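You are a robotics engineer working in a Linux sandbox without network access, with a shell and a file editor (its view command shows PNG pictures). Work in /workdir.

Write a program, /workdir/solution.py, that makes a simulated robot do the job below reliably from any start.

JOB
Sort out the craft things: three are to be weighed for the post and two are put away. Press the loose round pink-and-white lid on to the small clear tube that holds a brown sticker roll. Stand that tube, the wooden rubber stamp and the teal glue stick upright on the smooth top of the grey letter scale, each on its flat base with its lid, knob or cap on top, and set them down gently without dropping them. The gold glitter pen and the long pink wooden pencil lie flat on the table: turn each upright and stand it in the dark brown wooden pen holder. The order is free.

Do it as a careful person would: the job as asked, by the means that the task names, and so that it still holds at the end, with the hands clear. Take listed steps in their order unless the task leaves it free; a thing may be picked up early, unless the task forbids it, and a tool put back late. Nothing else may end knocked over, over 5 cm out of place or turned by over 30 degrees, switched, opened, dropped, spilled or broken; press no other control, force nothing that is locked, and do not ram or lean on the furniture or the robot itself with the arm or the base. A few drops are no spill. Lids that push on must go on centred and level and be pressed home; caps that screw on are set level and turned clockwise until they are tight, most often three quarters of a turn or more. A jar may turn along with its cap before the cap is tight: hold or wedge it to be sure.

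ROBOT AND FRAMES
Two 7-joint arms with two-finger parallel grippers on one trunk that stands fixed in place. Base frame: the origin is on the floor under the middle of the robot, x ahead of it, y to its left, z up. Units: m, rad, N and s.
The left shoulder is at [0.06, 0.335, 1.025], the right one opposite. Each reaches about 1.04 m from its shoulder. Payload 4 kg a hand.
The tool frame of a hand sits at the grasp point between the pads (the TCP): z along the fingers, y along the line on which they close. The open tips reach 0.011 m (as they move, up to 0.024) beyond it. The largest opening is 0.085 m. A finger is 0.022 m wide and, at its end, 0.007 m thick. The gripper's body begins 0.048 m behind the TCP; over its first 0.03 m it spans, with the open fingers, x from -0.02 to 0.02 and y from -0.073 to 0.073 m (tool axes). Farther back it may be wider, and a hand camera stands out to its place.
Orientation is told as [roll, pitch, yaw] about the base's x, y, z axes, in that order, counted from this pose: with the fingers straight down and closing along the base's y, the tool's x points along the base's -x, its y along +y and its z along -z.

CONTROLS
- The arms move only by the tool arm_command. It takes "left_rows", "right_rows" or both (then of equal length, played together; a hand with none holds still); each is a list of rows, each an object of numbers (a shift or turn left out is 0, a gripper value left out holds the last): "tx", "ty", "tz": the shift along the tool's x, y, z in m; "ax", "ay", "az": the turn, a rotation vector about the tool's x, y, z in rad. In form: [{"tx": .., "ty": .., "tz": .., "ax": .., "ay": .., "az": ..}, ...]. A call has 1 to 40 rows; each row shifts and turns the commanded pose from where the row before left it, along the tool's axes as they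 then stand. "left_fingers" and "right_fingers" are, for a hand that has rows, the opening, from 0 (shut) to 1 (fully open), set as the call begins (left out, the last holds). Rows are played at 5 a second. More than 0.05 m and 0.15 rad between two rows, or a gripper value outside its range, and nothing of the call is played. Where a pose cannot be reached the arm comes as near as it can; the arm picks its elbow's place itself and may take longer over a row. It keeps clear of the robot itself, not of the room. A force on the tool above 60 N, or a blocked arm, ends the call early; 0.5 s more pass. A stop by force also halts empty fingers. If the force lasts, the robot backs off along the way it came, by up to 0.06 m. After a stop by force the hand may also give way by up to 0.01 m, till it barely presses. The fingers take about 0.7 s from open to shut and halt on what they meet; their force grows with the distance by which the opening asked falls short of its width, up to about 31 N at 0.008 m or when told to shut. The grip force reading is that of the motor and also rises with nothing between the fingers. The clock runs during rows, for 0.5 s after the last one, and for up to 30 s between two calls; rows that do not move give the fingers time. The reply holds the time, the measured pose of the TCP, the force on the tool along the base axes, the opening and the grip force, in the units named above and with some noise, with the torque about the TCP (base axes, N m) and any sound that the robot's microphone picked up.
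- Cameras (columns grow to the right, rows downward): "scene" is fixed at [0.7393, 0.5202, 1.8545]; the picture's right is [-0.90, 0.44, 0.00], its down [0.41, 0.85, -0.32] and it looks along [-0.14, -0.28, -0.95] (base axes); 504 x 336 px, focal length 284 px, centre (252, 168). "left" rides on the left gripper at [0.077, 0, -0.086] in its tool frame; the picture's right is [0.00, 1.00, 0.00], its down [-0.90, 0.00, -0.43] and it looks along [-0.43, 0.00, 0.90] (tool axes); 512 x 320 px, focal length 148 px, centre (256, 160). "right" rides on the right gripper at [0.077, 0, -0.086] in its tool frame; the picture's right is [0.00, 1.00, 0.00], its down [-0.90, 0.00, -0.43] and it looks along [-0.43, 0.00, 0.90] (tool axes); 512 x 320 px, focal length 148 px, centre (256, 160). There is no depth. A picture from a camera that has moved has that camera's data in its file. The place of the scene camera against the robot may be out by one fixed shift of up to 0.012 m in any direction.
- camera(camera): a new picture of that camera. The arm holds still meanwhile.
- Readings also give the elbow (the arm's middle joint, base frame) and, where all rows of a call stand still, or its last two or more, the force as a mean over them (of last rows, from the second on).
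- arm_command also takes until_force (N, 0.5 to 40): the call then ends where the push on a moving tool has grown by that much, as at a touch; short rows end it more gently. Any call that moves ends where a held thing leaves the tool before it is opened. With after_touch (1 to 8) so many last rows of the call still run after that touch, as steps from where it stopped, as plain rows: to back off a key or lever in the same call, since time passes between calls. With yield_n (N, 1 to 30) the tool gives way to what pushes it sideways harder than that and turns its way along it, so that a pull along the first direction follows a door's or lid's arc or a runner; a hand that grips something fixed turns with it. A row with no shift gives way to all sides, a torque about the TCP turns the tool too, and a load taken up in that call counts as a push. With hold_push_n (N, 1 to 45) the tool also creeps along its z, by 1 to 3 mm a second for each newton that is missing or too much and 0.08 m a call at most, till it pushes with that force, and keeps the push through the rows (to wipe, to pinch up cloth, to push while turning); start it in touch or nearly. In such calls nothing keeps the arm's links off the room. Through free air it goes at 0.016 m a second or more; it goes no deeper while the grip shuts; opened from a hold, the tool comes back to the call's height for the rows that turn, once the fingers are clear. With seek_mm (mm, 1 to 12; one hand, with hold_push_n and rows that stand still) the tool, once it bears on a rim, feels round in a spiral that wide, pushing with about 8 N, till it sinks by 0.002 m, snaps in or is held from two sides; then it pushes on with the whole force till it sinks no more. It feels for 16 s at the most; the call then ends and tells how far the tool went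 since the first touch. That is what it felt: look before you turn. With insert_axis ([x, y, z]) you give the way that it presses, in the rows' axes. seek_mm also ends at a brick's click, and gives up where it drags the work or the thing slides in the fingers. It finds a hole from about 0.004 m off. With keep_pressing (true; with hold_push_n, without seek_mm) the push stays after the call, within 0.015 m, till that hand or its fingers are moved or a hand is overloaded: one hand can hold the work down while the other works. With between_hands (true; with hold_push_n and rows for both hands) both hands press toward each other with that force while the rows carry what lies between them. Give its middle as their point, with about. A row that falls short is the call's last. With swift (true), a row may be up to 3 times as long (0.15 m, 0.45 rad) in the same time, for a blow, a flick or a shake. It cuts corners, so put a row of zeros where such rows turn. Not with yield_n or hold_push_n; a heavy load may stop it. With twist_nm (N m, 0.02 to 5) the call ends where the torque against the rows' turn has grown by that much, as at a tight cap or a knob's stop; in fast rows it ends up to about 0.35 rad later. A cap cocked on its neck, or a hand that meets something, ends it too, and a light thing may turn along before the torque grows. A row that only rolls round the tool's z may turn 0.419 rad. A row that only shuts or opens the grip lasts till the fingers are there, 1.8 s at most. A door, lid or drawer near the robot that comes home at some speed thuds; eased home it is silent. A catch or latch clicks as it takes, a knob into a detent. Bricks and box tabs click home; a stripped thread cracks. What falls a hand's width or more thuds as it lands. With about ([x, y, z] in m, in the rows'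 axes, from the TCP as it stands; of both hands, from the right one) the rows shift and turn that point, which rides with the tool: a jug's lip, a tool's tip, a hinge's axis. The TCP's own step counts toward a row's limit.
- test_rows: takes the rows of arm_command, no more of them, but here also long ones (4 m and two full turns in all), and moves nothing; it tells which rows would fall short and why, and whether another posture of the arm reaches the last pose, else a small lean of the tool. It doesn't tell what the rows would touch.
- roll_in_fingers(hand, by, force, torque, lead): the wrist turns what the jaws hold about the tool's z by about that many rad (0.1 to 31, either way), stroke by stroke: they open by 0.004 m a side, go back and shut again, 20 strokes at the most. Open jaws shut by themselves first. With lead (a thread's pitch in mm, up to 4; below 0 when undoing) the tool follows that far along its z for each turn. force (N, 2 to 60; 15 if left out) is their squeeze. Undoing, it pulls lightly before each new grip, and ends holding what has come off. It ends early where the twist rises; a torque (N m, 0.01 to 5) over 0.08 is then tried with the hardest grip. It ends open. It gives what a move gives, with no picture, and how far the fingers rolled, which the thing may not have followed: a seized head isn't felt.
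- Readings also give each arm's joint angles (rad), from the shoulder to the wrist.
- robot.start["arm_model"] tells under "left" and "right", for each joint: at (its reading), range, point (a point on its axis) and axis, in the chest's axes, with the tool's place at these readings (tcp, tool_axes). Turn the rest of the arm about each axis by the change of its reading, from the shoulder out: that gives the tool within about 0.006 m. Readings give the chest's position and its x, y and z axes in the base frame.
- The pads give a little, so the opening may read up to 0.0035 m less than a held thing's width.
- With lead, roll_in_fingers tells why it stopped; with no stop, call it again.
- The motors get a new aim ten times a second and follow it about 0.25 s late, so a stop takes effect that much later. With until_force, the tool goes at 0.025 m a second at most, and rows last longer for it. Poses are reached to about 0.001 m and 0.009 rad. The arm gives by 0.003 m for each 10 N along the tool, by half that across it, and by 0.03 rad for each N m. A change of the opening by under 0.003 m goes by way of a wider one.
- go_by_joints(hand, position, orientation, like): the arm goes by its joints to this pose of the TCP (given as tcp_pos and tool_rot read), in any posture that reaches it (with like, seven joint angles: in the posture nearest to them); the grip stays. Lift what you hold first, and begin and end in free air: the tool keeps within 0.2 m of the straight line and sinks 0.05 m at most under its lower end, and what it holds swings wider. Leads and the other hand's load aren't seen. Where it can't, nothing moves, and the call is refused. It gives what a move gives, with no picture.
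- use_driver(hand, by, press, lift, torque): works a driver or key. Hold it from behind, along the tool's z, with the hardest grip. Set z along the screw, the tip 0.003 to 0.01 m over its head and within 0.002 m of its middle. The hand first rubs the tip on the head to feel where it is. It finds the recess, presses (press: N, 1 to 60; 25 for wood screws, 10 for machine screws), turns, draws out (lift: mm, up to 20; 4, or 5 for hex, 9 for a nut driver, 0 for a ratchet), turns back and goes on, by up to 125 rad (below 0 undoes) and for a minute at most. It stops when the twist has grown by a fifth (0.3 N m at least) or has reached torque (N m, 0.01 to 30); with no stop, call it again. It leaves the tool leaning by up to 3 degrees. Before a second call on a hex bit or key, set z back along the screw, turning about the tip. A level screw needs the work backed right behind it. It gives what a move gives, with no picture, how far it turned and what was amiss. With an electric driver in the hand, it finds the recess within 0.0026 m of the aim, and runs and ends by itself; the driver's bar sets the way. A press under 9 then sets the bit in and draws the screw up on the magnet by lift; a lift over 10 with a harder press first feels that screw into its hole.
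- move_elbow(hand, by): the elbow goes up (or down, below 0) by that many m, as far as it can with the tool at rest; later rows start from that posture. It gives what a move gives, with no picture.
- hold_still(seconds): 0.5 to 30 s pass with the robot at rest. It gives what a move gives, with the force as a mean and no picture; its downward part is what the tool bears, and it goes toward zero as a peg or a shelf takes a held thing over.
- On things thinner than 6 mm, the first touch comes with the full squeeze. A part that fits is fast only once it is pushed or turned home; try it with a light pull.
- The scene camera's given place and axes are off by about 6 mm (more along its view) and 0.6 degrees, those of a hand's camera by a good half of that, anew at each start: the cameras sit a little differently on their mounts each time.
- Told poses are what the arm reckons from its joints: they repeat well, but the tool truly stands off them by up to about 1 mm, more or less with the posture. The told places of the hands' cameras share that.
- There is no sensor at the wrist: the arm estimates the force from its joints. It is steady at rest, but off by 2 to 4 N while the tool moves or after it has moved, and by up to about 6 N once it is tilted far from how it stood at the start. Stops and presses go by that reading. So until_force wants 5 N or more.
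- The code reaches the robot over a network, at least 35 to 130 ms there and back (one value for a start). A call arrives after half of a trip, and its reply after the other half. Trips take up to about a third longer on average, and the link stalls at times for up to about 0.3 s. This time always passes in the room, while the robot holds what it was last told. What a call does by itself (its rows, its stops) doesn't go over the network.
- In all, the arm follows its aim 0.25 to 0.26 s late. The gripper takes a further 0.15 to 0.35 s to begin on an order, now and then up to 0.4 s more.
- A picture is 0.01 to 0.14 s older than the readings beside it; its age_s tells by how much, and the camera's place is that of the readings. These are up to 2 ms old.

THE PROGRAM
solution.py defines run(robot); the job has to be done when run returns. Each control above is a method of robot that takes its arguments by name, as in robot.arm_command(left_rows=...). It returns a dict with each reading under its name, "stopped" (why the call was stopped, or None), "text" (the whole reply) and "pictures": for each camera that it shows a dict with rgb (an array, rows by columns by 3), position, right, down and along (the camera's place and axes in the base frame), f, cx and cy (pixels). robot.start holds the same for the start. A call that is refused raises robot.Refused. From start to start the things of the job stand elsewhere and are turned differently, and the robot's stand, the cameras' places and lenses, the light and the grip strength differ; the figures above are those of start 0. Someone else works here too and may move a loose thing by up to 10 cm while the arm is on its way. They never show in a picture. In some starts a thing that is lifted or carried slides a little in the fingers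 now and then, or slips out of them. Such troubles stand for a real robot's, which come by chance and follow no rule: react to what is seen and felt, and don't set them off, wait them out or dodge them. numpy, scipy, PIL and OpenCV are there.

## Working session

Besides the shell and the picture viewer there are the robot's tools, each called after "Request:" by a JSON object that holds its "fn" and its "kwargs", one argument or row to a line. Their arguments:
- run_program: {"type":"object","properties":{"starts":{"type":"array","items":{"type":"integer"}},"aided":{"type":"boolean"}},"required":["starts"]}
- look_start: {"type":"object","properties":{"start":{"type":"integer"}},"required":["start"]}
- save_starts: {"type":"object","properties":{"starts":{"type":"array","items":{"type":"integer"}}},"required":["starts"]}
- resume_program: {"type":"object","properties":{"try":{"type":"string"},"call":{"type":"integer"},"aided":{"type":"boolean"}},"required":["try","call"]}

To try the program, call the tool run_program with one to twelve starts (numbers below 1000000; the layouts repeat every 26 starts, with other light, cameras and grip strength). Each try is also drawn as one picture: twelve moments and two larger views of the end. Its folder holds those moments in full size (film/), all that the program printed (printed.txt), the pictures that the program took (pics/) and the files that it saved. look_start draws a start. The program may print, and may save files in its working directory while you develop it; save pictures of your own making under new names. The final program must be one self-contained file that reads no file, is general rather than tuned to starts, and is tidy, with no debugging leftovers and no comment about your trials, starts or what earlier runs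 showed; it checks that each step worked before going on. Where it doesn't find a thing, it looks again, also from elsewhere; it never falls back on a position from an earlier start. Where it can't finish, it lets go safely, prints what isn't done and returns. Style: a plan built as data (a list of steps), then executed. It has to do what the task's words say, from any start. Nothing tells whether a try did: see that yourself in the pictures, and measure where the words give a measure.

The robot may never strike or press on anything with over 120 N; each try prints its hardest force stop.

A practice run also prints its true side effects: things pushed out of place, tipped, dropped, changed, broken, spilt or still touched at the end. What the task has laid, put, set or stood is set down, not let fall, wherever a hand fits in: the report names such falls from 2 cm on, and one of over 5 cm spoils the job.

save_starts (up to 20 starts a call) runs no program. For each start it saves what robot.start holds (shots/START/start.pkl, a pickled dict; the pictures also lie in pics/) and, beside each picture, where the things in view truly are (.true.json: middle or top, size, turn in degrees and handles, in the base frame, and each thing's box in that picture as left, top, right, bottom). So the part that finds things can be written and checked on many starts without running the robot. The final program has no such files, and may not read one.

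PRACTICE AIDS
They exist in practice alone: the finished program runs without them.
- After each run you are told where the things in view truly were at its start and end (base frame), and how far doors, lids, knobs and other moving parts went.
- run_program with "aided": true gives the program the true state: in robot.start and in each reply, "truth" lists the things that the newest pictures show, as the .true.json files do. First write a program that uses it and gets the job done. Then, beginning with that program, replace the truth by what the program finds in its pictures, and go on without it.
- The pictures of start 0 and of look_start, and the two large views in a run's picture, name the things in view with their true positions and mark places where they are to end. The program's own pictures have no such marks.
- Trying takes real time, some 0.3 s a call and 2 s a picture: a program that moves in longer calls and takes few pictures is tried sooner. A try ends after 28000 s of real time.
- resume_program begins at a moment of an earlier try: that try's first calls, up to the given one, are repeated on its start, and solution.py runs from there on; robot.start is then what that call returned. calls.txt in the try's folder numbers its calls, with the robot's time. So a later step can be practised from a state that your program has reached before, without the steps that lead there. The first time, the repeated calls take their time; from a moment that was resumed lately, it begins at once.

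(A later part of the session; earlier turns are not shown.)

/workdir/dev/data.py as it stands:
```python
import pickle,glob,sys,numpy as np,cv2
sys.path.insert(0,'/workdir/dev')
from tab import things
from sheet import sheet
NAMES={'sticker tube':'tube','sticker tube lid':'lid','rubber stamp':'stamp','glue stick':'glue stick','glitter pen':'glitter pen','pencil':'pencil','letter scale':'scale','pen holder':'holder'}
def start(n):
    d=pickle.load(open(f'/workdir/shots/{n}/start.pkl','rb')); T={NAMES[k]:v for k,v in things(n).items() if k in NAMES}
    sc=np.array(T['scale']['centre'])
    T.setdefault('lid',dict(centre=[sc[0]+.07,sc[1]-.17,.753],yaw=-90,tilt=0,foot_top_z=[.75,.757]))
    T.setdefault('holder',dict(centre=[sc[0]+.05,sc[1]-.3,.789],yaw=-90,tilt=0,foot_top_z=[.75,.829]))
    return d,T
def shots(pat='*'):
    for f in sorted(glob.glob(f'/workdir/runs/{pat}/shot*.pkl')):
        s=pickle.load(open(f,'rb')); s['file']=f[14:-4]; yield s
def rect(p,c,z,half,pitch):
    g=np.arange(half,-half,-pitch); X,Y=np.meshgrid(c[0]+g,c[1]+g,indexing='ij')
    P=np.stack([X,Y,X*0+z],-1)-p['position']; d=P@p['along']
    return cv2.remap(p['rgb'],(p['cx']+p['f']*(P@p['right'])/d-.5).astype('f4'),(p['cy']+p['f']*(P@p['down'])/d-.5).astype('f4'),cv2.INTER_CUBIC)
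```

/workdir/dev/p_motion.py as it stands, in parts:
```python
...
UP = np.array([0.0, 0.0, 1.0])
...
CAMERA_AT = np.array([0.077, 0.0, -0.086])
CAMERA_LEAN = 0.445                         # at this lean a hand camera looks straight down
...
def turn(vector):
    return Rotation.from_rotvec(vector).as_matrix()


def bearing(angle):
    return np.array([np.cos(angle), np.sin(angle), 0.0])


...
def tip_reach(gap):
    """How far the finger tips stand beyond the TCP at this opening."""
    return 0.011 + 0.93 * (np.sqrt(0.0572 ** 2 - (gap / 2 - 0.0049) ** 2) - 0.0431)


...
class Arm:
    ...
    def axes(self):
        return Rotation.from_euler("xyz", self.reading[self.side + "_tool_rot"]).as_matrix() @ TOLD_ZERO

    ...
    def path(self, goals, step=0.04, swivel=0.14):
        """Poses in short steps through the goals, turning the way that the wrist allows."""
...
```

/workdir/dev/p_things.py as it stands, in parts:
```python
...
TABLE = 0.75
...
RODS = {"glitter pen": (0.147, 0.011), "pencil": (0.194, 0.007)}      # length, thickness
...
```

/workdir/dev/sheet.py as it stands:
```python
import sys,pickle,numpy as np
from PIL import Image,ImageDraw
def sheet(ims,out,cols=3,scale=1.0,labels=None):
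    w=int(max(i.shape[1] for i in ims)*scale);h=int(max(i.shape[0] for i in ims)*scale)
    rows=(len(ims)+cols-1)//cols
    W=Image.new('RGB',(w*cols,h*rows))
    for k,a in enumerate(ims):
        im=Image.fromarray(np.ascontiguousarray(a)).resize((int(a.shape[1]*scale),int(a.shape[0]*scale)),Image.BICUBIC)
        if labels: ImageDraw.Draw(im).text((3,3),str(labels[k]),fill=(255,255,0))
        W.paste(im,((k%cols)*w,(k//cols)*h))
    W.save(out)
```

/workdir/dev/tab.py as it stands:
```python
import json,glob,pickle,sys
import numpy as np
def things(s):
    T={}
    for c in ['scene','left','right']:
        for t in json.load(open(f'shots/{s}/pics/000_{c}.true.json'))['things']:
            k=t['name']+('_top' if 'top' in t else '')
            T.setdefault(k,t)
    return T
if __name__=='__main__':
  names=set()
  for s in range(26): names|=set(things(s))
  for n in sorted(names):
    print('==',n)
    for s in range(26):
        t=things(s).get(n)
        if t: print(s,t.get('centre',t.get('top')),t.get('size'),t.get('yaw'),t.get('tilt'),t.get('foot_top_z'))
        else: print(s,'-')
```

View /workdir/dev/v.png

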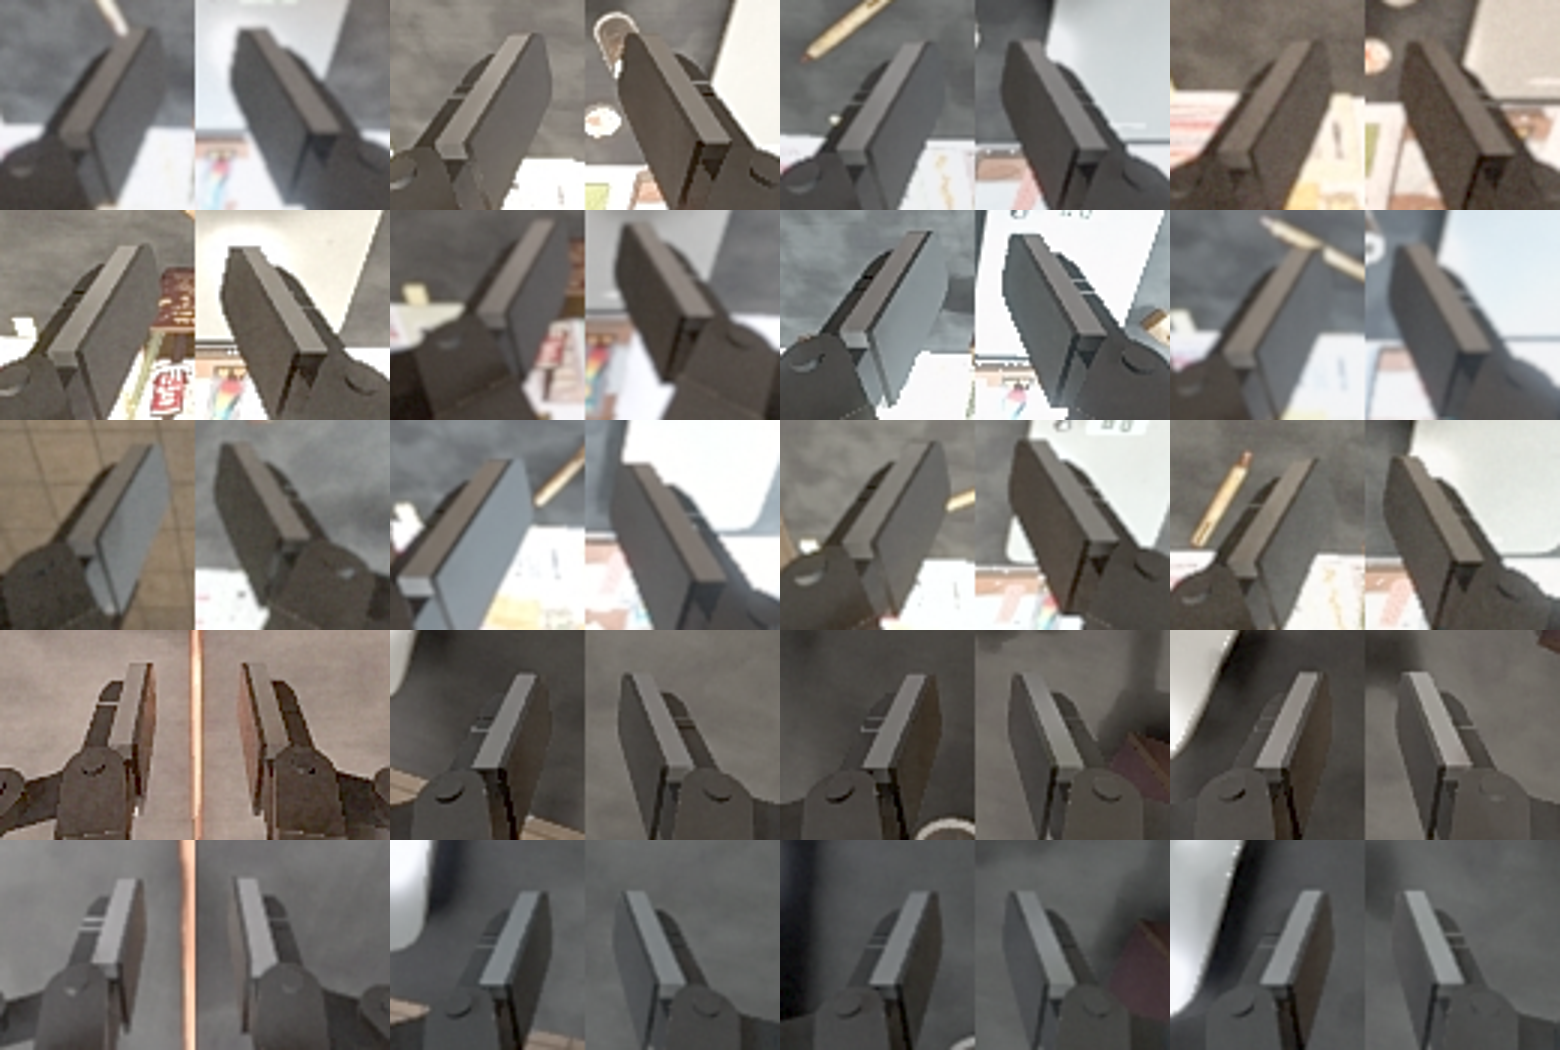

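```bash
cd /workdir; cat > dev/p_vision.py <<'E'
# ---------------------------------------------------------------- pictures

BRIGHT, RED = (1 / 3, 1 / 3, 1 / 3), (1.0, 0.0, 0.0)     # mixes of the colour channels
TEAL, WOOD, BROWN = (-1.0, 0.6, 0.4), (1.4, 0.0, -0.6), (2.0, -0.7, -0.7)
MOUNT = np.array([[0.0, 1.0, 0.0], [-np.cos(CAMERA_LEAN), 0.0, -np.sin(CAMERA_LEAN)],
                  [-np.sin(CAMERA_LEAN), 0.0, np.cos(CAMERA_LEAN)]])    # a hand camera's axes on the tool


def grid(xs, ys, z):
    x, y = np.meshgrid(xs, ys, indexing="ij")
    return np.c_[x.ravel(), y.ravel(), np.full(x.size, z)]


def mean_seen(values, least=0.5):
    """The mean over the last axis of what is in view; zero where too little is."""
    seen = np.isfinite(values)
    return np.where(seen, values, 0).sum(-1) / np.maximum(seen.sum(-1), 1) * (seen.mean(-1) >= least)


def between(value, low, high, soft):
    """One within the bounds, falling to zero at this distance outside them."""
    return np.clip(1 + np.minimum(value - low, high - value) / soft, 0, 1)


class View:
    """A picture that is read at points of the room. Colours are logarithms, the table's being zero."""

    def __init__(self, picture, shift=(0, 0, 0), gap=None):
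        self.axes = np.array([picture[key] for key in ("right", "down", "along")], float)
        self.origin = np.array(picture["position"]) + np.array(shift) @ self.axes
        self.focal, self.centre = picture["f"], np.array([picture["cx"], picture["cy"]]) - 0.5
        self.colour = np.log(np.asarray(picture["rgb"], np.float32) + 10)
        if gap is not None:
            self.hide_hand(gap, np.array(shift))
        spots = self.read(grid(np.arange(0.56, 0.79, 0.008), np.arange(-0.55, 0.7, 0.008), TABLE))
        spots = spots[np.isfinite(spots[:, 0])]
        if len(spots) > 20:
            darker = spots[np.argsort(spots.sum(1))][len(spots) // 6:len(spots) * 3 // 5]
            self.colour -= np.median(darker - darker.mean(1, keepdims=True), axis=0) + darker.mean()

    def hide_hand(self, gap, shift):
        tip, half = tip_reach(gap), gap / 2
        parts = [[(x, y, z) for x in (-0.03, 0.032) for y in (-0.04, 0.04) for z in (-0.062, -0.08)]]
        for side in (-1, 1):
            parts.append([(x, side * (half + y), tip - back) for x in (-0.012, 0.012)
                          for y, back in ((-0.001, -0.001), (0.009, -0.001), (-0.001, 0.04), (0.018, 0.04))])
            parts.append([(x, side * y, z) for x in (-0.02, 0.02) for y, z in (
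                (half + 0.003, tip - 0.036), (half + 0.034, tip - 0.04), (0.066, -0.07), (0.006, -0.076))])
        mask = np.zeros(self.colour.shape[:2], np.uint8)
        for part in parts:
            local = (np.array(part) - CAMERA_AT) @ MOUNT.T - shift
            corners = self.centre + self.focal * local[:, :2] / np.maximum(local[:, 2:], 0.01)
            cv2.fillConvexPoly(mask, cv2.convexHull(np.round(corners).astype(np.int32)), 1)
        self.colour[cv2.dilate(mask, np.ones((3, 3))) > 0] = np.nan

    def pixel_size(self, point):
        return abs((point - self.origin) @ self.axes[2]) / self.focal

    def read(self, points, mix=None):
        """The colour at the points, or a mix of its channels; NaN where they are out of view."""
        local = (points - self.origin).reshape(-1, 3) @ self.axes.T
        pixels = self.centre + self.focal * local[:, :2] / np.maximum(local[:, 2:], 1e-4)
        pixels = np.resize(np.clip(pixels, -9, 9999), (len(pixels) // 1024 + 1, 1024, 2)).astype(np.float32)
        layer = self.colour if mix is None else self.colour @ np.float32(mix)
        values = cv2.remap(layer, pixels, None, cv2.INTER_LINEAR, borderValue=(np.nan,) * 3)
        return values.reshape(-1, *layer.shape[2:])[:len(local)].reshape(points.shape[:-1] + layer.shape[2:])

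    def edges(self, points, normals, mix, reach):
        """How far along each normal the mix falls most steeply, and how steeply."""
        steps = np.linspace(-reach, reach, 25)
        width = 0.7 * self.pixel_size(points.mean(0))
        line = points[:, None] + steps[:, None] * normals[:, None]
        inner, outer = (np.exp(self.read(line + way * width * normals[:, None], mix)) for way in (-1, 1))
        fall = np.nan_to_num(inner - outer)
        strength = fall.max(1)
        near = np.abs(steps - steps[fall.argmax(1)][:, None]) <= 2 * width
        weight = np.maximum(fall - 0.5 * strength[:, None], 0) * near + 1e-9
        return weight @ steps / weight.sum(1), strength * np.isfinite(inner - outer).all(1)


# ---------------------------------------------------------------- what things look like

def circle(radius, z, count=16, sign=1):
    """An outline: rows of a point and its outward normal."""
    normals = np.array([bearing(angle) for angle in np.arange(count) * 2 * np.pi / count])
    return np.c_[radius * normals + z * UP, sign * normals]


def sides(half_x, half_y, z, counts, corner=0.0, sign=1):
    """The outline of a rectangle, with so many points on its sides along x and along y."""
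    rows = []
    for way in (-1, 1):
        rows += [(x, way * half_y, z, 0, sign * way, 0) for x in np.linspace(corner - half_x, half_x - corner, counts[0])]
        rows += [(way * half_x, y, z, sign * way, 0, 0) for y in np.linspace(corner - half_y, half_y - corner, counts[1])]
    return np.array(rows)


@dataclass
class Look:
    """A thing as seen from above: an outline within which a mix of colours is higher, and its tint."""
    outline: np.ndarray
    mix: tuple
    contrast: float
    inside: float           # how far within the outline its colour is read
    patch: np.ndarray       # points at which the tint is read
    tint: tuple             # bounds on brightness, red over green, green over blue
    yaws: tuple = (0.0,)
    room: float = 0.04      # at this distance there is mostly bare table


def half_turn(count):
    return tuple(np.arange(count) * np.pi / count)


LOOKS = {
    "scale": Look(sides(0.11, 0.085, 0.018, (9, 7), 0.025), BRIGHT, 0.4, 0.008,
                  grid(np.linspace(-0.05, 0.09, 4), np.linspace(-0.06, 0.06, 4), 0.018),
                  ((0.3, 3), (-0.15, 0.15), (-0.15, 0.15)), tuple(np.linspace(-0.8, 0.8, 21)), 0.15),
    "holder": Look(np.r_[sides(0.019, 0.039, 0.079, (4, 9), 0.004), sides(0.016, 0.036, 0.079, (4, 9), 0.004, -1)],
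                   BROWN, 0.2, 0.0015, sides(0.0175, 0.0375, 0.079, (3, 7), 0.004)[:, :3],
                   ((-0.3, 1.2), (0.1, 0.6), (0.03, 0.5)), tuple(np.linspace(-0.8, 0.8, 13)), 0.07),
    "tube": Look(np.r_[circle(0.0138, 0.05), circle(0.0082, 0.05, 8, -1)], BRIGHT, 0.35, 0.0028,
                 circle(0.011, 0.05, 8)[:, :3], ((0.5, 3), (-0.1, 0.06), (-0.1, 0.1))),
    "lid": Look(circle(0.0158, 0.007), RED, 0.7, 0.004, np.r_[circle(0.004, 0.007, 4), circle(0.01, 0.007, 10)][:, :3],
                ((0.6, 3), (0.08, 0.35), (0.03, 0.25))),
    "stamp": Look(np.r_[sides(0.031, 0.015, 0.02, (8, 4), 0.003)], WOOD, 0.5, 0.004,
                  np.r_[circle(0.008, 0.064, 6)[:, :3], grid((-0.025, -0.02, 0.02, 0.025), (-0.008, 0.008), 0.02)],
                  ((0.4, 3), (0.12, 0.45), (0.22, 0.7)), half_turn(18), 0.055),
    "glue stick": Look(circle(0.012, 0.088), TEAL, 0.3, 0.004, circle(0.005, 0.09, 6)[:, :3],
                       ((0.2, 3), (-1.5, -0.3), (-0.2, 0.25))),
    "glitter pen": Look(sides(0.055, 0.005, 0.006, (14, 0)), RED, 0.4, 0.004, grid(np.linspace(-0.05, 0.05, 14), [0], 0.008),
                        ((0.4, 3), (0.08, 0.33), (0.22, 0.7)), half_turn(60)),
    "pencil": Look(sides(0.088, 0.0036, 0.004, (20, 0)), RED, 0.4, 0.0036, grid(np.linspace(-0.07, 0.07, 14), [0], 0.006),
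                   ((0.3, 3), (0.3, 0.8), (0.05, 0.35)), half_turn(90)),
}


def placed(places, yaw, points):
    """Points of a thing, for each of several places of it."""
    return places[:, None] + points @ turn(yaw * UP).T


def tint_of(view, look, places, yaw):
    red, green, blue = mean_seen(np.moveaxis(view.read(placed(places, yaw, look.patch)), -1, 0), 0.4)
    return (red + green + blue) / 3, red - green, green - blue


def tint_match(view, look, places, yaw):
    return np.prod([between(value, *bounds, soft) for value, bounds, soft
                    in zip(tint_of(view, look, places, yaw), look.tint, (0.4, 0.1, 0.12))], axis=0)


def outline_match(view, look, places, yaw):
    """The share of the outline that shows at each of the places."""
    points, normals = look.outline[:, :3], look.outline[:, 3:]
    outside = max(0.003, 1.5 * view.pixel_size(places.mean(0)))
    step = (view.read(placed(places, yaw, points - look.inside * normals), look.mix)
            - view.read(placed(places, yaw, points + outside * normals), look.mix))
    return mean_seen(np.clip(step / look.contrast, -0.5, 1) + 0.02 * step)


def on_bare_table(view, look, places):
    around = view.read(placed(places, 0, circle(look.room, 0, 20)[:, :3]))
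    bare = (around.mean(-1) < 0.6) & (np.ptp(around, axis=-1) < 0.2)
    return np.clip(mean_seen(np.where(np.isfinite(around[..., 0]), bare, np.nan), 0.25) / 0.35, 0, 1)


def candidates(view, name, places, yaws=None, count=4):
    """The best separate matches among the places, as (score, place, yaw)."""
    look = LOOKS[name]
    calm = on_bare_table(view, look, places)
    places, calm = places[calm > 0.4], calm[calm > 0.4]
    scores, turned = np.zeros(len(places)), np.zeros(len(places))
    if name in RODS and len(places):
        worth = view.read(places + 0.005 * UP, RED) > 0.3
        places, calm, scores, turned = places[worth], calm[worth], scores[worth], turned[worth]
    for yaw in (look.yaws if yaws is None else yaws) if len(places) else ():
        match = calm * tint_match(view, look, places, yaw)
        rows = np.flatnonzero(match > 0.3)
        if len(rows):
            match = outline_match(view, look, places[rows], yaw) * (0.5 + 0.5 * match[rows])
            better = match > scores[rows]
            scores[rows[better]], turned[rows[better]] = match[better], yaw
    found = []
    while len(found) < count and len(scores) and scores.max() > 0.1:
        best = scores.argmax()
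        found.append((scores[best], places[best], turned[best]))
        scores = scores * (np.linalg.norm(places - places[best], axis=1) > 0.7 * look.room)
    return found
E
cat > dev/vlib.py <<'E'
import sys; sys.path.insert(0,'/workdir/dev')
from data import *
for f in ('p_head','p_motion','p_things','p_vision'): exec(compile(open(f'/workdir/dev/{f}.py').read(),f,'exec'))
def tpos(n,x):
    p=np.array([*x['centre'][:2],x['foot_top_z'][0]])
    return p-(0.005*bearing(np.radians(x['yaw'])) if n=='glitter pen' else 0), np.radians(x['yaw']+(90 if n in('scale','holder') else 0))
E
cat > dev/t1.py <<'E'
from vlib import *
import time,collections
P=grid(np.arange(0.42,0.93,0.003),np.arange(-0.72,0.8,0.003),TABLE)
res=collections.defaultdict(list); tm=collections.Counter()
for s in range(int(sys.argv[1]),int(sys.argv[2])):
    d,T=start(s); v=View(d['pictures']['scene'])
    for n in (sys.argv[3:] or LOOKS):
        t=time.time(); 
        c=candidates(v,n,P if n!='scale' else grid(np.arange(0.5,0.9,0.006),np.arange(-0.4,0.5,0.006),TABLE)); tm[n]+=time.time()-t
        p,y=tpos(n,T[n]); good=[x for x in c if np.linalg.norm(x[1]-p)<0.04]; bad=[x for x in c if np.linalg.norm(x[1]-p)>=(0.04 if n not in RODS else 0.1)]
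        g=good[0][0] if good else 0; b=bad[0][0] if bad else 0
        ti=np.ravel(tint_of(v,LOOKS[n],good[0][1][None],good[0][2])) if good else [np.nan]*3
        res[n].append([g,b,*ti])
        if g<b+0.15: print(s,n,round(g,2),round(b,2),bad[0][1][:2].round(2) if bad else '',np.round(ti,2))
for n,r in res.items():
    r=np.array(r); print(n,'t',round(tm[n]/len(r),2),'min',np.nanmin(r,0).round(2),'med',np.nanmedian(r,0).round(2),'max',np.nanmax(r,0).round(2))
E
cd dev; time python3 t1.py 0 26
```

```text
Traceback (most recent call last):
  File "/workdir/dev/t1.py", line 6, in <module>
    d,T=start(s); v=View(d['pictures']['scene'])
        ~~~~~^^^
  File "/workdir/dev/data.py", line 7, in start
    d=pickle.load(open(f'/workdir/shots/{n}/start.pkl','rb')); T={NAMES[k]:v for k,v in things(n).items() if k in NAMES}
                                                                                        ~~~~~~^^^
  File "/workdir/dev/tab.py", line 6, in things
    for t in json.load(open(f'shots/{s}/pics/000_{c}.true.json'))['things']:
                       ~~~~^^^^^^^^^^^^^^^^^^^^^^^^^^^^^^^^^^^^^
FileNotFoundError: [Errno 2] No such file or directory: 'shots/0/pics/000_scene.true.json'

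real	0m0.668s
user	0m0.671s
sys	0m0.084s
```

Request:
{"fn": "save_starts", "kwargs": {
  "starts": [26,27,28,29,30,31,32,33,34,35,36,37,38,39,40,41,42,43,44,45]
}}

```text
shots/26: start.pkl, pics/000_scene.true.json, pics/000_right.true.json, pics/000_left.true.json
shots/27: start.pkl, pics/000_scene.true.json, pics/000_right.true.json, pics/000_left.true.json
shots/28: start.pkl, pics/000_scene.true.json, pics/000_right.true.json, pics/000_left.true.json
shots/29: start.pkl, pics/000_scene.true.json, pics/000_right.true.json, pics/000_left.true.json
shots/30: start.pkl, pics/000_scene.true.json, pics/000_right.true.json, pics/000_left.true.json
shots/31: start.pkl, pics/000_scene.true.json, pics/000_right.true.json, pics/000_left.true.json
shots/32: start.pkl, pics/000_scene.true.json, pics/000_right.true.json, pics/000_left.true.json
shots/33: start.pkl, pics/000_scene.true.json, pics/000_right.true.json, pics/000_left.true.json
shots/34: start.pkl, pics/000_scene.true.json, pics/000_right.true.json, pics/000_left.true.json
shots/35: start.pkl, pics/000_scene.true.json, pics/000_right.true.json, pics/000_left.true.json
shots/36: start.pkl, pics/000_scene.true.json, pics/000_right.true.json, pics/000_left.true.json
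shots/37: start.pkl, pics/000_scene.true.json, pics/000_right.true.json, pics/000_left.true.json
shots/38: start.pkl, pics/000_scene.true.json, pics/000_right.true.json, pics/000_left.true.json
shots/39: start.pkl, pics/000_scene.true.json, pics/000_right.true.json, pics/000_left.true.json
shots/40: start.pkl, pics/000_scene.true.json, pics/000_right.true.json, pics/000_left.true.json
shots/41: start.pkl, pics/000_scene.true.json, pics/000_right.true.json, pics/000_left.true.json
shots/42: start.pkl, pics/000_scene.true.json, pics/000_right.true.json, pics/000_left.true.json
shots/43: start.pkl, pics/000_scene.true.json, pics/000_right.true.json, pics/000_left.true.json
shots/44: start.pkl, pics/000_scene.true.json, pics/000_right.true.json, pics/000_left.true.json
shots/45: start.pkl, pics/000_scene.true.json, pics/000_right.true.json, pics/000_left.true.json
```

```bash
cd /workdir/dev; sed -i "s|open(f'shots/|open(f'/workdir/shots/|" tab.py; time python3 t1.py 0 46 2>&1 | tail -50
```

```text
Still running in the background as job /tmp/bash_jobs.1000/2cb483e03960 (pid 2306).
```

```bash
kill -- -$(cat /tmp/bash_jobs.1000/2cb483e03960/pid); cd /workdir/dev; python3 - <<'E'
s=open('p_vision.py').read()
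a=s.index('def candidates(')
s=s[:a]+'''def candidates(view, name, places, yaws=None, count=4):
    """The best separate matches among the places, as (score, place, yaw)."""
    look = LOOKS[name]
    core = look.patch[np.linalg.norm(look.patch[:, :2], axis=1).argsort()[:2]]
    if name in RODS:
        core = core * UP
    if name != "holder":
        places = places[mean_seen(view.read(placed(places, 0, core), look.mix)) > 0.2]
    places = places[on_bare_table(view, look, places) > 0.4] if len(places) else places
    if not len(places):
        return []
    calm = on_bare_table(view, look, places)
    scores, turned = np.zeros(len(places)), np.zeros(len(places))
    for yaw in look.yaws if yaws is None else yaws:
        match = calm * tint_match(view, look, places, yaw)
        rows = np.flatnonzero(match > 0.3)
        if len(rows):
            match = outline_match(view, look, places[rows], yaw) * (0.5 + 0.5 * match[rows])
            better = match > scores[rows]
            scores[rows[better]], turned[rows[better]] = match[better], yaw
    found = []
    while len(found) < count and scores.max() > 0.1:
        best = scores.argmax()
        found.append((scores[best], places[best], turned[best]))
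        scores = scores * (np.linalg.norm(places - places[best], axis=1) > 0.7 * look.room)
    return found
'''
s=s.replace('''        local = (points - self.origin).reshape(-1, 3) @ self.axes.T
        pixels = self.centre + self.focal * local[:, :2] / np.maximum(local[:, 2:], 1e-4)
        pixels = np.resize(np.clip(pixels, -9, 9999), (len(pixels) // 1024 + 1, 1024, 2)).astype(np.float32)
        layer = self.colour if mix is None else self.colour @ np.float32(mix)
        values = cv2.remap(layer, pixels, None, cv2.INTER_LINEAR, borderValue=(np.nan,) * 3)
        return values.reshape(-1, *layer.shape[2:])[:len(local)].reshape(points.shape[:-1] + layer.shape[2:])
''','''        count = points.size // 3
        padded = np.zeros((count // 1024 + 1, 1024, 3), np.float32)
        padded.reshape(-1, 3)[:count] = points.reshape(-1, 3)
        pixels = cv2.perspectiveTransform(padded, self.projection)
        values = cv2.remap(self.colour, pixels, None, cv2.INTER_LINEAR, borderValue=(np.nan,) * 3)
        values = values.reshape(-1, 3)[:count]
        return values.reshape(points.shape) if mix is None else (values @ np.float32(mix)).reshape(points.shape[:-1])
''')
s=s.replace('''        self.colour = np.log(''','''        lens = np.array([[self.focal, 0, self.centre[0]], [0, self.focal, self.centre[1]], [0, 0, 1]])
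        self.projection = lens @ self.axes @ np.c_[np.eye(3), -self.origin]
        self.colour = np.log(''')
s=s.replace("    bare = (around.mean(-1) < 0.6) & (np.ptp(around, axis=-1) < 0.2)\n","    red, green, blue = np.moveaxis(around, -1, 0)\n    bare = (green < 0.6) & (np.abs(red - green) < 0.12) & (np.abs(green - blue) < 0.12)\n")
s=s.replace("np.isfinite(around[..., 0])","np.isfinite(red)")
open('p_vision.py','w').write(s)
E
export OMP_NUM_THREADS=1 OPENBLAS_NUM_THREADS=1; time timeout 200 python3 t1.py 0 2 2>&1 | tail -20
```

```text
0 holder 0.59 0.47 [0.71 0.54] [0.02 0.14 0.08]
0 tube 1.03 0.96 [ 0.75 -0.11] [ 1.42 -0.08 -0.04]
0 glitter pen 1.02 0.97 [0.73 0.56] [0.76 0.16 0.25]
1 glitter pen 0.91 0.84 [0.58 0.46] [0.73 0.15 0.21]
scale t 0.22 min [ 1.02  0.37  0.95 -0.09 -0.04] med [ 1.03  0.38  1.02 -0.07 -0.03] max [ 1.03  0.38  1.09 -0.06 -0.03]
holder t 2.34 min [0.59 0.42 0.02 0.14 0.08] med [0.64 0.44 0.18 0.16 0.1 ] max [0.69 0.47 0.35 0.17 0.11]
tube t 0.05 min [ 1.02  0.57  1.42 -0.08 -0.04] med [ 1.03  0.77  1.47 -0.04 -0.03] max [ 1.03  0.96  1.52 -0.01 -0.02]
lid t 0.05 min [1.03 0.52 1.13 0.17 0.1 ] med [1.03 0.53 1.16 0.2  0.12] max [1.03 0.53 1.19 0.22 0.14]
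stamp t 0.47 min [0.93 0.37 0.59 0.24 0.31] med [0.98 0.43 0.64 0.24 0.32] max [1.02 0.5  0.69 0.24 0.33]
glue stick t 0.01 min [ 0.87  0.    0.8  -0.56 -0.04] med [ 0.9   0.    0.86 -0.55 -0.03] max [ 0.92  0.    0.92 -0.53 -0.02]
glitter pen t 1.0 min [0.91 0.84 0.73 0.15 0.21] med [0.97 0.9  0.74 0.16 0.23] max [1.02 0.97 0.76 0.16 0.25]
pencil t 1.47 min [0.97 0.   0.82 0.31 0.19] med [1.   0.   0.86 0.32 0.2 ] max [1.02 0.   0.89 0.32 0.2 ]
real	0m11.721s
user	0m11.809s
sys	0m0.844s
```

```bash
cd /workdir/dev; ls -la; cat p_head.py p_motion.py
```

```text
total 13304
drwxr-xr-x 2 agent agent    4096 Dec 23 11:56 .
drwxr-xr-x 7 agent agent    4096 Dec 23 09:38 ..
-rw-r--r-- 1 agent agent 1253766 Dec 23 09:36 big_left.png
-rw-r--r-- 1 agent agent  967956 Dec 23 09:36 big_right.png
-rw-r--r-- 1 agent agent 1602781 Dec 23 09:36 big_scene.png
-rw-r--r-- 1 agent agent    1174 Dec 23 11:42 data.py
-rw-r--r-- 1 agent agent    2858 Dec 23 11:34 mock.py
-rw-r--r-- 1 agent agent    2367 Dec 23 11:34 p_eyes_truth.py
-rw-r--r-- 1 agent agent     320 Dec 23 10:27 p_head.py
-rw-r--r-- 1 agent agent   14185 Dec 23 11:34 p_job.py
-rw-r--r-- 1 agent agent    9012 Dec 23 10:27 p_motion.py
-rw-r--r-- 1 agent agent    2524 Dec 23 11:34 p_things.py
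-rw-r--r-- 1 agent agent   10507 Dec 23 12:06 p_vision.py
-rw-r--r-- 1 agent agent 2588357 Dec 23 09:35 scenes0.png
-rw-r--r-- 1 agent agent 2403671 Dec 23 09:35 scenes1.png
-rw-r--r-- 1 agent agent 2189056 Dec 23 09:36 scenes2.png
-rw-r--r-- 1 agent agent     565 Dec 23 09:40 sheet.py
-rw-r--r-- 1 agent agent    1089 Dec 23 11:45 t1.py
-rw-r--r-- 1 agent agent     616 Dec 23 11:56 tab.py
-rw-r--r-- 1 agent agent 1282386 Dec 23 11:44 v.png
-rw-r--r-- 1 agent agent 1229067 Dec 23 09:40 v2.png
-rw-r--r-- 1 agent agent     386 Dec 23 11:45 vlib.py
"""Sorts out the craft things: two go into the pen holder, three on to the letter scale."""

from dataclasses import dataclass, replace
from itertools import product

import cv2
import numpy as np
from scipy import ndimage
from scipy.optimize import least_squares, minimize
from scipy.spatial.transform import Rotation

# ---------------------------------------------------------------- geometry

UP = np.array([0.0, 0.0, 1.0])
TOLD_ZERO = np.diag([-1.0, 1.0, -1.0])      # the tool's axes at roll = pitch = yaw = 0
CAMERA_AHEAD = np.diag([1.0, -1.0, -1.0])   # fingers down, camera on the far side
CAMERA_AT = np.array([0.077, 0.0, -0.086])
CAMERA_LEAN = 0.445                         # at this lean a hand camera looks straight down
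FULL_GAP = 0.085


class Setback(Exception):
    """A step did not work out; it may be tried anew."""


def turn(vector):
    return Rotation.from_rotvec(vector).as_matrix()


def bearing(angle):
    return np.array([np.cos(angle), np.sin(angle), 0.0])


def heading_of(vector):
    return float(np.arctan2(vector[1], vector[0]))


def wrap(angle):
    return (angle + np.pi) % (2 * np.pi) - np.pi


def at_height(point, z):
    return np.array([point[0], point[1], z])


def attitude(heading, lean=0.0, roll=0.0):
    """Tool axes: camera toward the heading, fingers leaning that way, then rolled about it."""
    return turn(heading * UP) @ turn([roll, 0, 0]) @ turn([0, -lean, 0]) @ CAMERA_AHEAD


def swing_and_yaw(axes):
    """Splits tool axes into a swing away from straight down and a yaw about the vertical."""
    normal = np.cross(-UP, axes[:, 2])
    size = np.linalg.norm(normal)
    swing = normal / max(size, 1e-9) * np.arctan2(size, -axes[2, 2])
    return swing, heading_of(turn(-swing) @ axes[:, 0])


def tip_reach(gap):
    """How far the finger tips stand beyond the TCP at this opening."""
    return 0.011 + 0.93 * (np.sqrt(0.0572 ** 2 - (gap / 2 - 0.0049) ** 2) - 0.0431)


def tip_depth(axes, gap):
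    """How far the lowest corner of the finger tips lies under the TCP."""
    return -axes[2, 2] * tip_reach(gap) + 0.011 * abs(axes[2, 0]) + (gap / 2 + 0.007) * abs(axes[2, 1])


def hand_balls(gap):
    """The hand and wrist as balls (x, y, z, radius) in the tool frame."""
    tip, half = tip_reach(gap), gap / 2
    balls = []
    for side in (-1, 1):
        for x in (-0.007, 0.007):
            balls += [(x, side * (half + 0.004), tip - back, 0.004) for back in (0.004, 0.012, 0.02)]
        balls += [(0, side * (half + 0.006), tip - 0.034, 0.012),
                  (0, side * (half + 0.014), tip - 0.052, 0.016),
                  (0, side * (half / 2 + 0.032), -0.058, 0.02),
                  (0, side * 0.046, -0.08, 0.021),
                  (0.08, side * 0.012, -0.098, 0.027)]
    balls += [(0, 0, -0.068, 0.02)]
    balls += [(0, 0, z, 0.047) for z in (-0.11, -0.15, -0.19, -0.23, -0.27, -0.31)]
    return np.array(balls)


def clearance(poses, balls, things):
    """The least distance between balls that ride on the tool and the given things."""
    points = np.concatenate([place + balls[:, :3] @ axes.T for place, axes in poses])
    radii = np.tile(balls[:, 3], len(poses))
    return min([1.0] + [float(np.min(thing.distance(points) - radii)) for thing in things])


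# ---------------------------------------------------------------- arms

class Arm:
    """One arm: its readings, its reach and its moves in the base frame."""

    def __init__(self, robot, side):
        self.robot, self.side, self.reading = robot, side, robot.start
        model = robot.start["arm_model"][side]
        points = np.array(model["point"]) + robot.start["chest position"]
        self.shoulder = points[1]
        self.stretch = np.linalg.norm(points[3] - points[1]) + np.linalg.norm(points[5] - points[3])
        self.hand_length = np.linalg.norm(np.subtract(model["tcp"], model["point"][5]))
        wound = -model["at"][6] * np.dot(model["axis"][6], model["tool_axes"][2])
        self.yaw = wound + self.outward(self.place)
        self.yaw += wrap(swing_and_yaw(self.axes)[1] - self.yaw)

    @property
    def place(self):
        return np.array(self.reading[self.side + "_tcp_pos"])

    @property
    def axes(self):
        return Rotation.from_euler("xyz", self.reading[self.side + "_tool_rot"]).as_matrix() @ TOLD_ZERO

    @property
    def pose(self):
        return self.place, self.axes

    @property
    def gap(self):
        return self.reading[self.side + "_finger_gap"]

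    @property
    def force(self):
        return np.array(self.reading[self.side + "_wrist_force"])

    @property
    def sounds(self):
        return " ".join(line for line in self.reading["text"].splitlines() if line.startswith("heard"))

    def outward(self, point):
        return heading_of(np.asarray(point)[:2] - self.shoulder[:2])

    def spare_reach(self, place, axes):
        """How far the wrist is from the ends of its range, in m."""
        span = np.linalg.norm(place - self.hand_length * axes[:, 2] - self.shoulder)
        return min(self.stretch - 0.015 - span, span - 0.27)

    def within_reach(self, place, axes):
        """The place, shifted toward or away from the shoulder if the arm needs that."""
        arm = place - self.hand_length * axes[:, 2] - self.shoulder
        span = np.clip(np.linalg.norm(arm), 0.26, self.stretch - 0.01)
        level = np.sqrt(max(span ** 2 - arm[2] ** 2, 0.01))
        return place + (level - np.linalg.norm(arm[:2])) * bearing(heading_of(arm))

    def twist(self, place, axes):
        """How far the hand is turned from the middle of the wrist's range."""
        return wrap(swing_and_yaw(axes)[1] - self.outward(place))

    def path(self, goals, step=0.04, swivel=0.14):
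        """Poses in short steps through the goals, turning the way that the wrist allows."""
        place, axes = self.pose
        swing, yaw = swing_and_yaw(axes)
        yaw = self.yaw + wrap(yaw - self.yaw)
        poses = []
        for to_place, to_axes in goals:
            to_swing, to_yaw = swing_and_yaw(to_axes)
            to_yaw = yaw + wrap(to_yaw - yaw)
            if abs(to_yaw - self.outward(to_place)) > np.pi + 0.25:
                to_yaw = self.outward(to_place) + self.twist(to_place, to_axes)
            angle = np.linalg.norm(to_swing - swing) + abs(to_yaw - yaw)
            count = int(max(np.linalg.norm(to_place - place) / step, angle / swivel)) + 1
            for share in np.arange(1, count + 1) / count:
                axes = turn(swing + share * (to_swing - swing)) @ attitude(yaw + share * (to_yaw - yaw))
                poses.append((self.within_reach(place + share * (to_place - place), axes), axes))
            place, swing, yaw = to_place, to_swing, to_yaw
        return poses

    def play(self, rows, gap=None, **options):
        if gap is not None:
            options[self.side + "_fingers"] = float(np.clip(gap / FULL_GAP, 0, 1))
        self.reading = self.robot.arm_command(**{self.side + "_rows": rows}, **options)
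        return self.reading["stopped"]

    def follow(self, poses, gap=None, **options):
        """Plays the poses as rows; tells why the arm stopped early, if it did."""
        for first in range(0, len(poses), 40):
            place, axes = self.pose
            rows, yaw = [], self.yaw
            for to_place, to_axes in poses[first:first + 40]:
                step = np.r_[axes.T @ (to_place - place), Rotation.from_matrix(axes.T @ to_axes).as_rotvec()]
                step[:3] *= min(1, 0.049 / max(np.linalg.norm(step[:3]), 1e-9))
                step[3:] *= min(1, 0.149 / max(np.linalg.norm(step[3:]), 1e-9))
                rows.append(dict(zip(("tx", "ty", "tz", "ax", "ay", "az"), map(float, step))))
                place, axes = place + axes @ step[:3], axes @ turn(step[3:])
                yaw += wrap(swing_and_yaw(axes)[1] - yaw)
            stopped = self.play(rows, gap, **options)
            middle = (self.yaw + yaw) / 2 if stopped else yaw
            self.yaw = middle + wrap(swing_and_yaw(self.axes)[1] - middle)
            if stopped:
                return stopped
        return None

    def move(self, *goals, step=0.04, gap=None, within=0.003):
        """Goes through the goals, and takes out what error is left at the last."""
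        stopped = self.follow(self.path(goals, step), gap)
        for _ in range(2):
            if not stopped and np.linalg.norm(self.place - goals[-1][0]) > within:
                stopped = self.follow(self.path(goals[-1:], step))
        off = Rotation.from_matrix(self.axes.T @ goals[-1][1]).magnitude()
        if stopped or np.linalg.norm(self.place - goals[-1][0]) > 0.006 or off > 0.04:
            raise Setback(f"the {self.side} arm fell short ({stopped})")

    def touch(self, place, axes, force=6.0, step=0.003):
        """Creeps toward the place; tells whether something was met on the way."""
        return bool(self.follow(self.path([(place, axes)], step), until_force=force))

    def shift(self, way, step=0.02, gap=None):
        """Moves by this much from the commanded pose, as after a press."""
        count = int(np.linalg.norm(way) / step) + 1
        row = dict(zip(("tx", "ty", "tz"), map(float, self.axes.T @ way / count)))
        return self.play([row] * count, gap)

    def grip(self, gap):
        self.play([{}] * 5, gap)
        return self.gap
```

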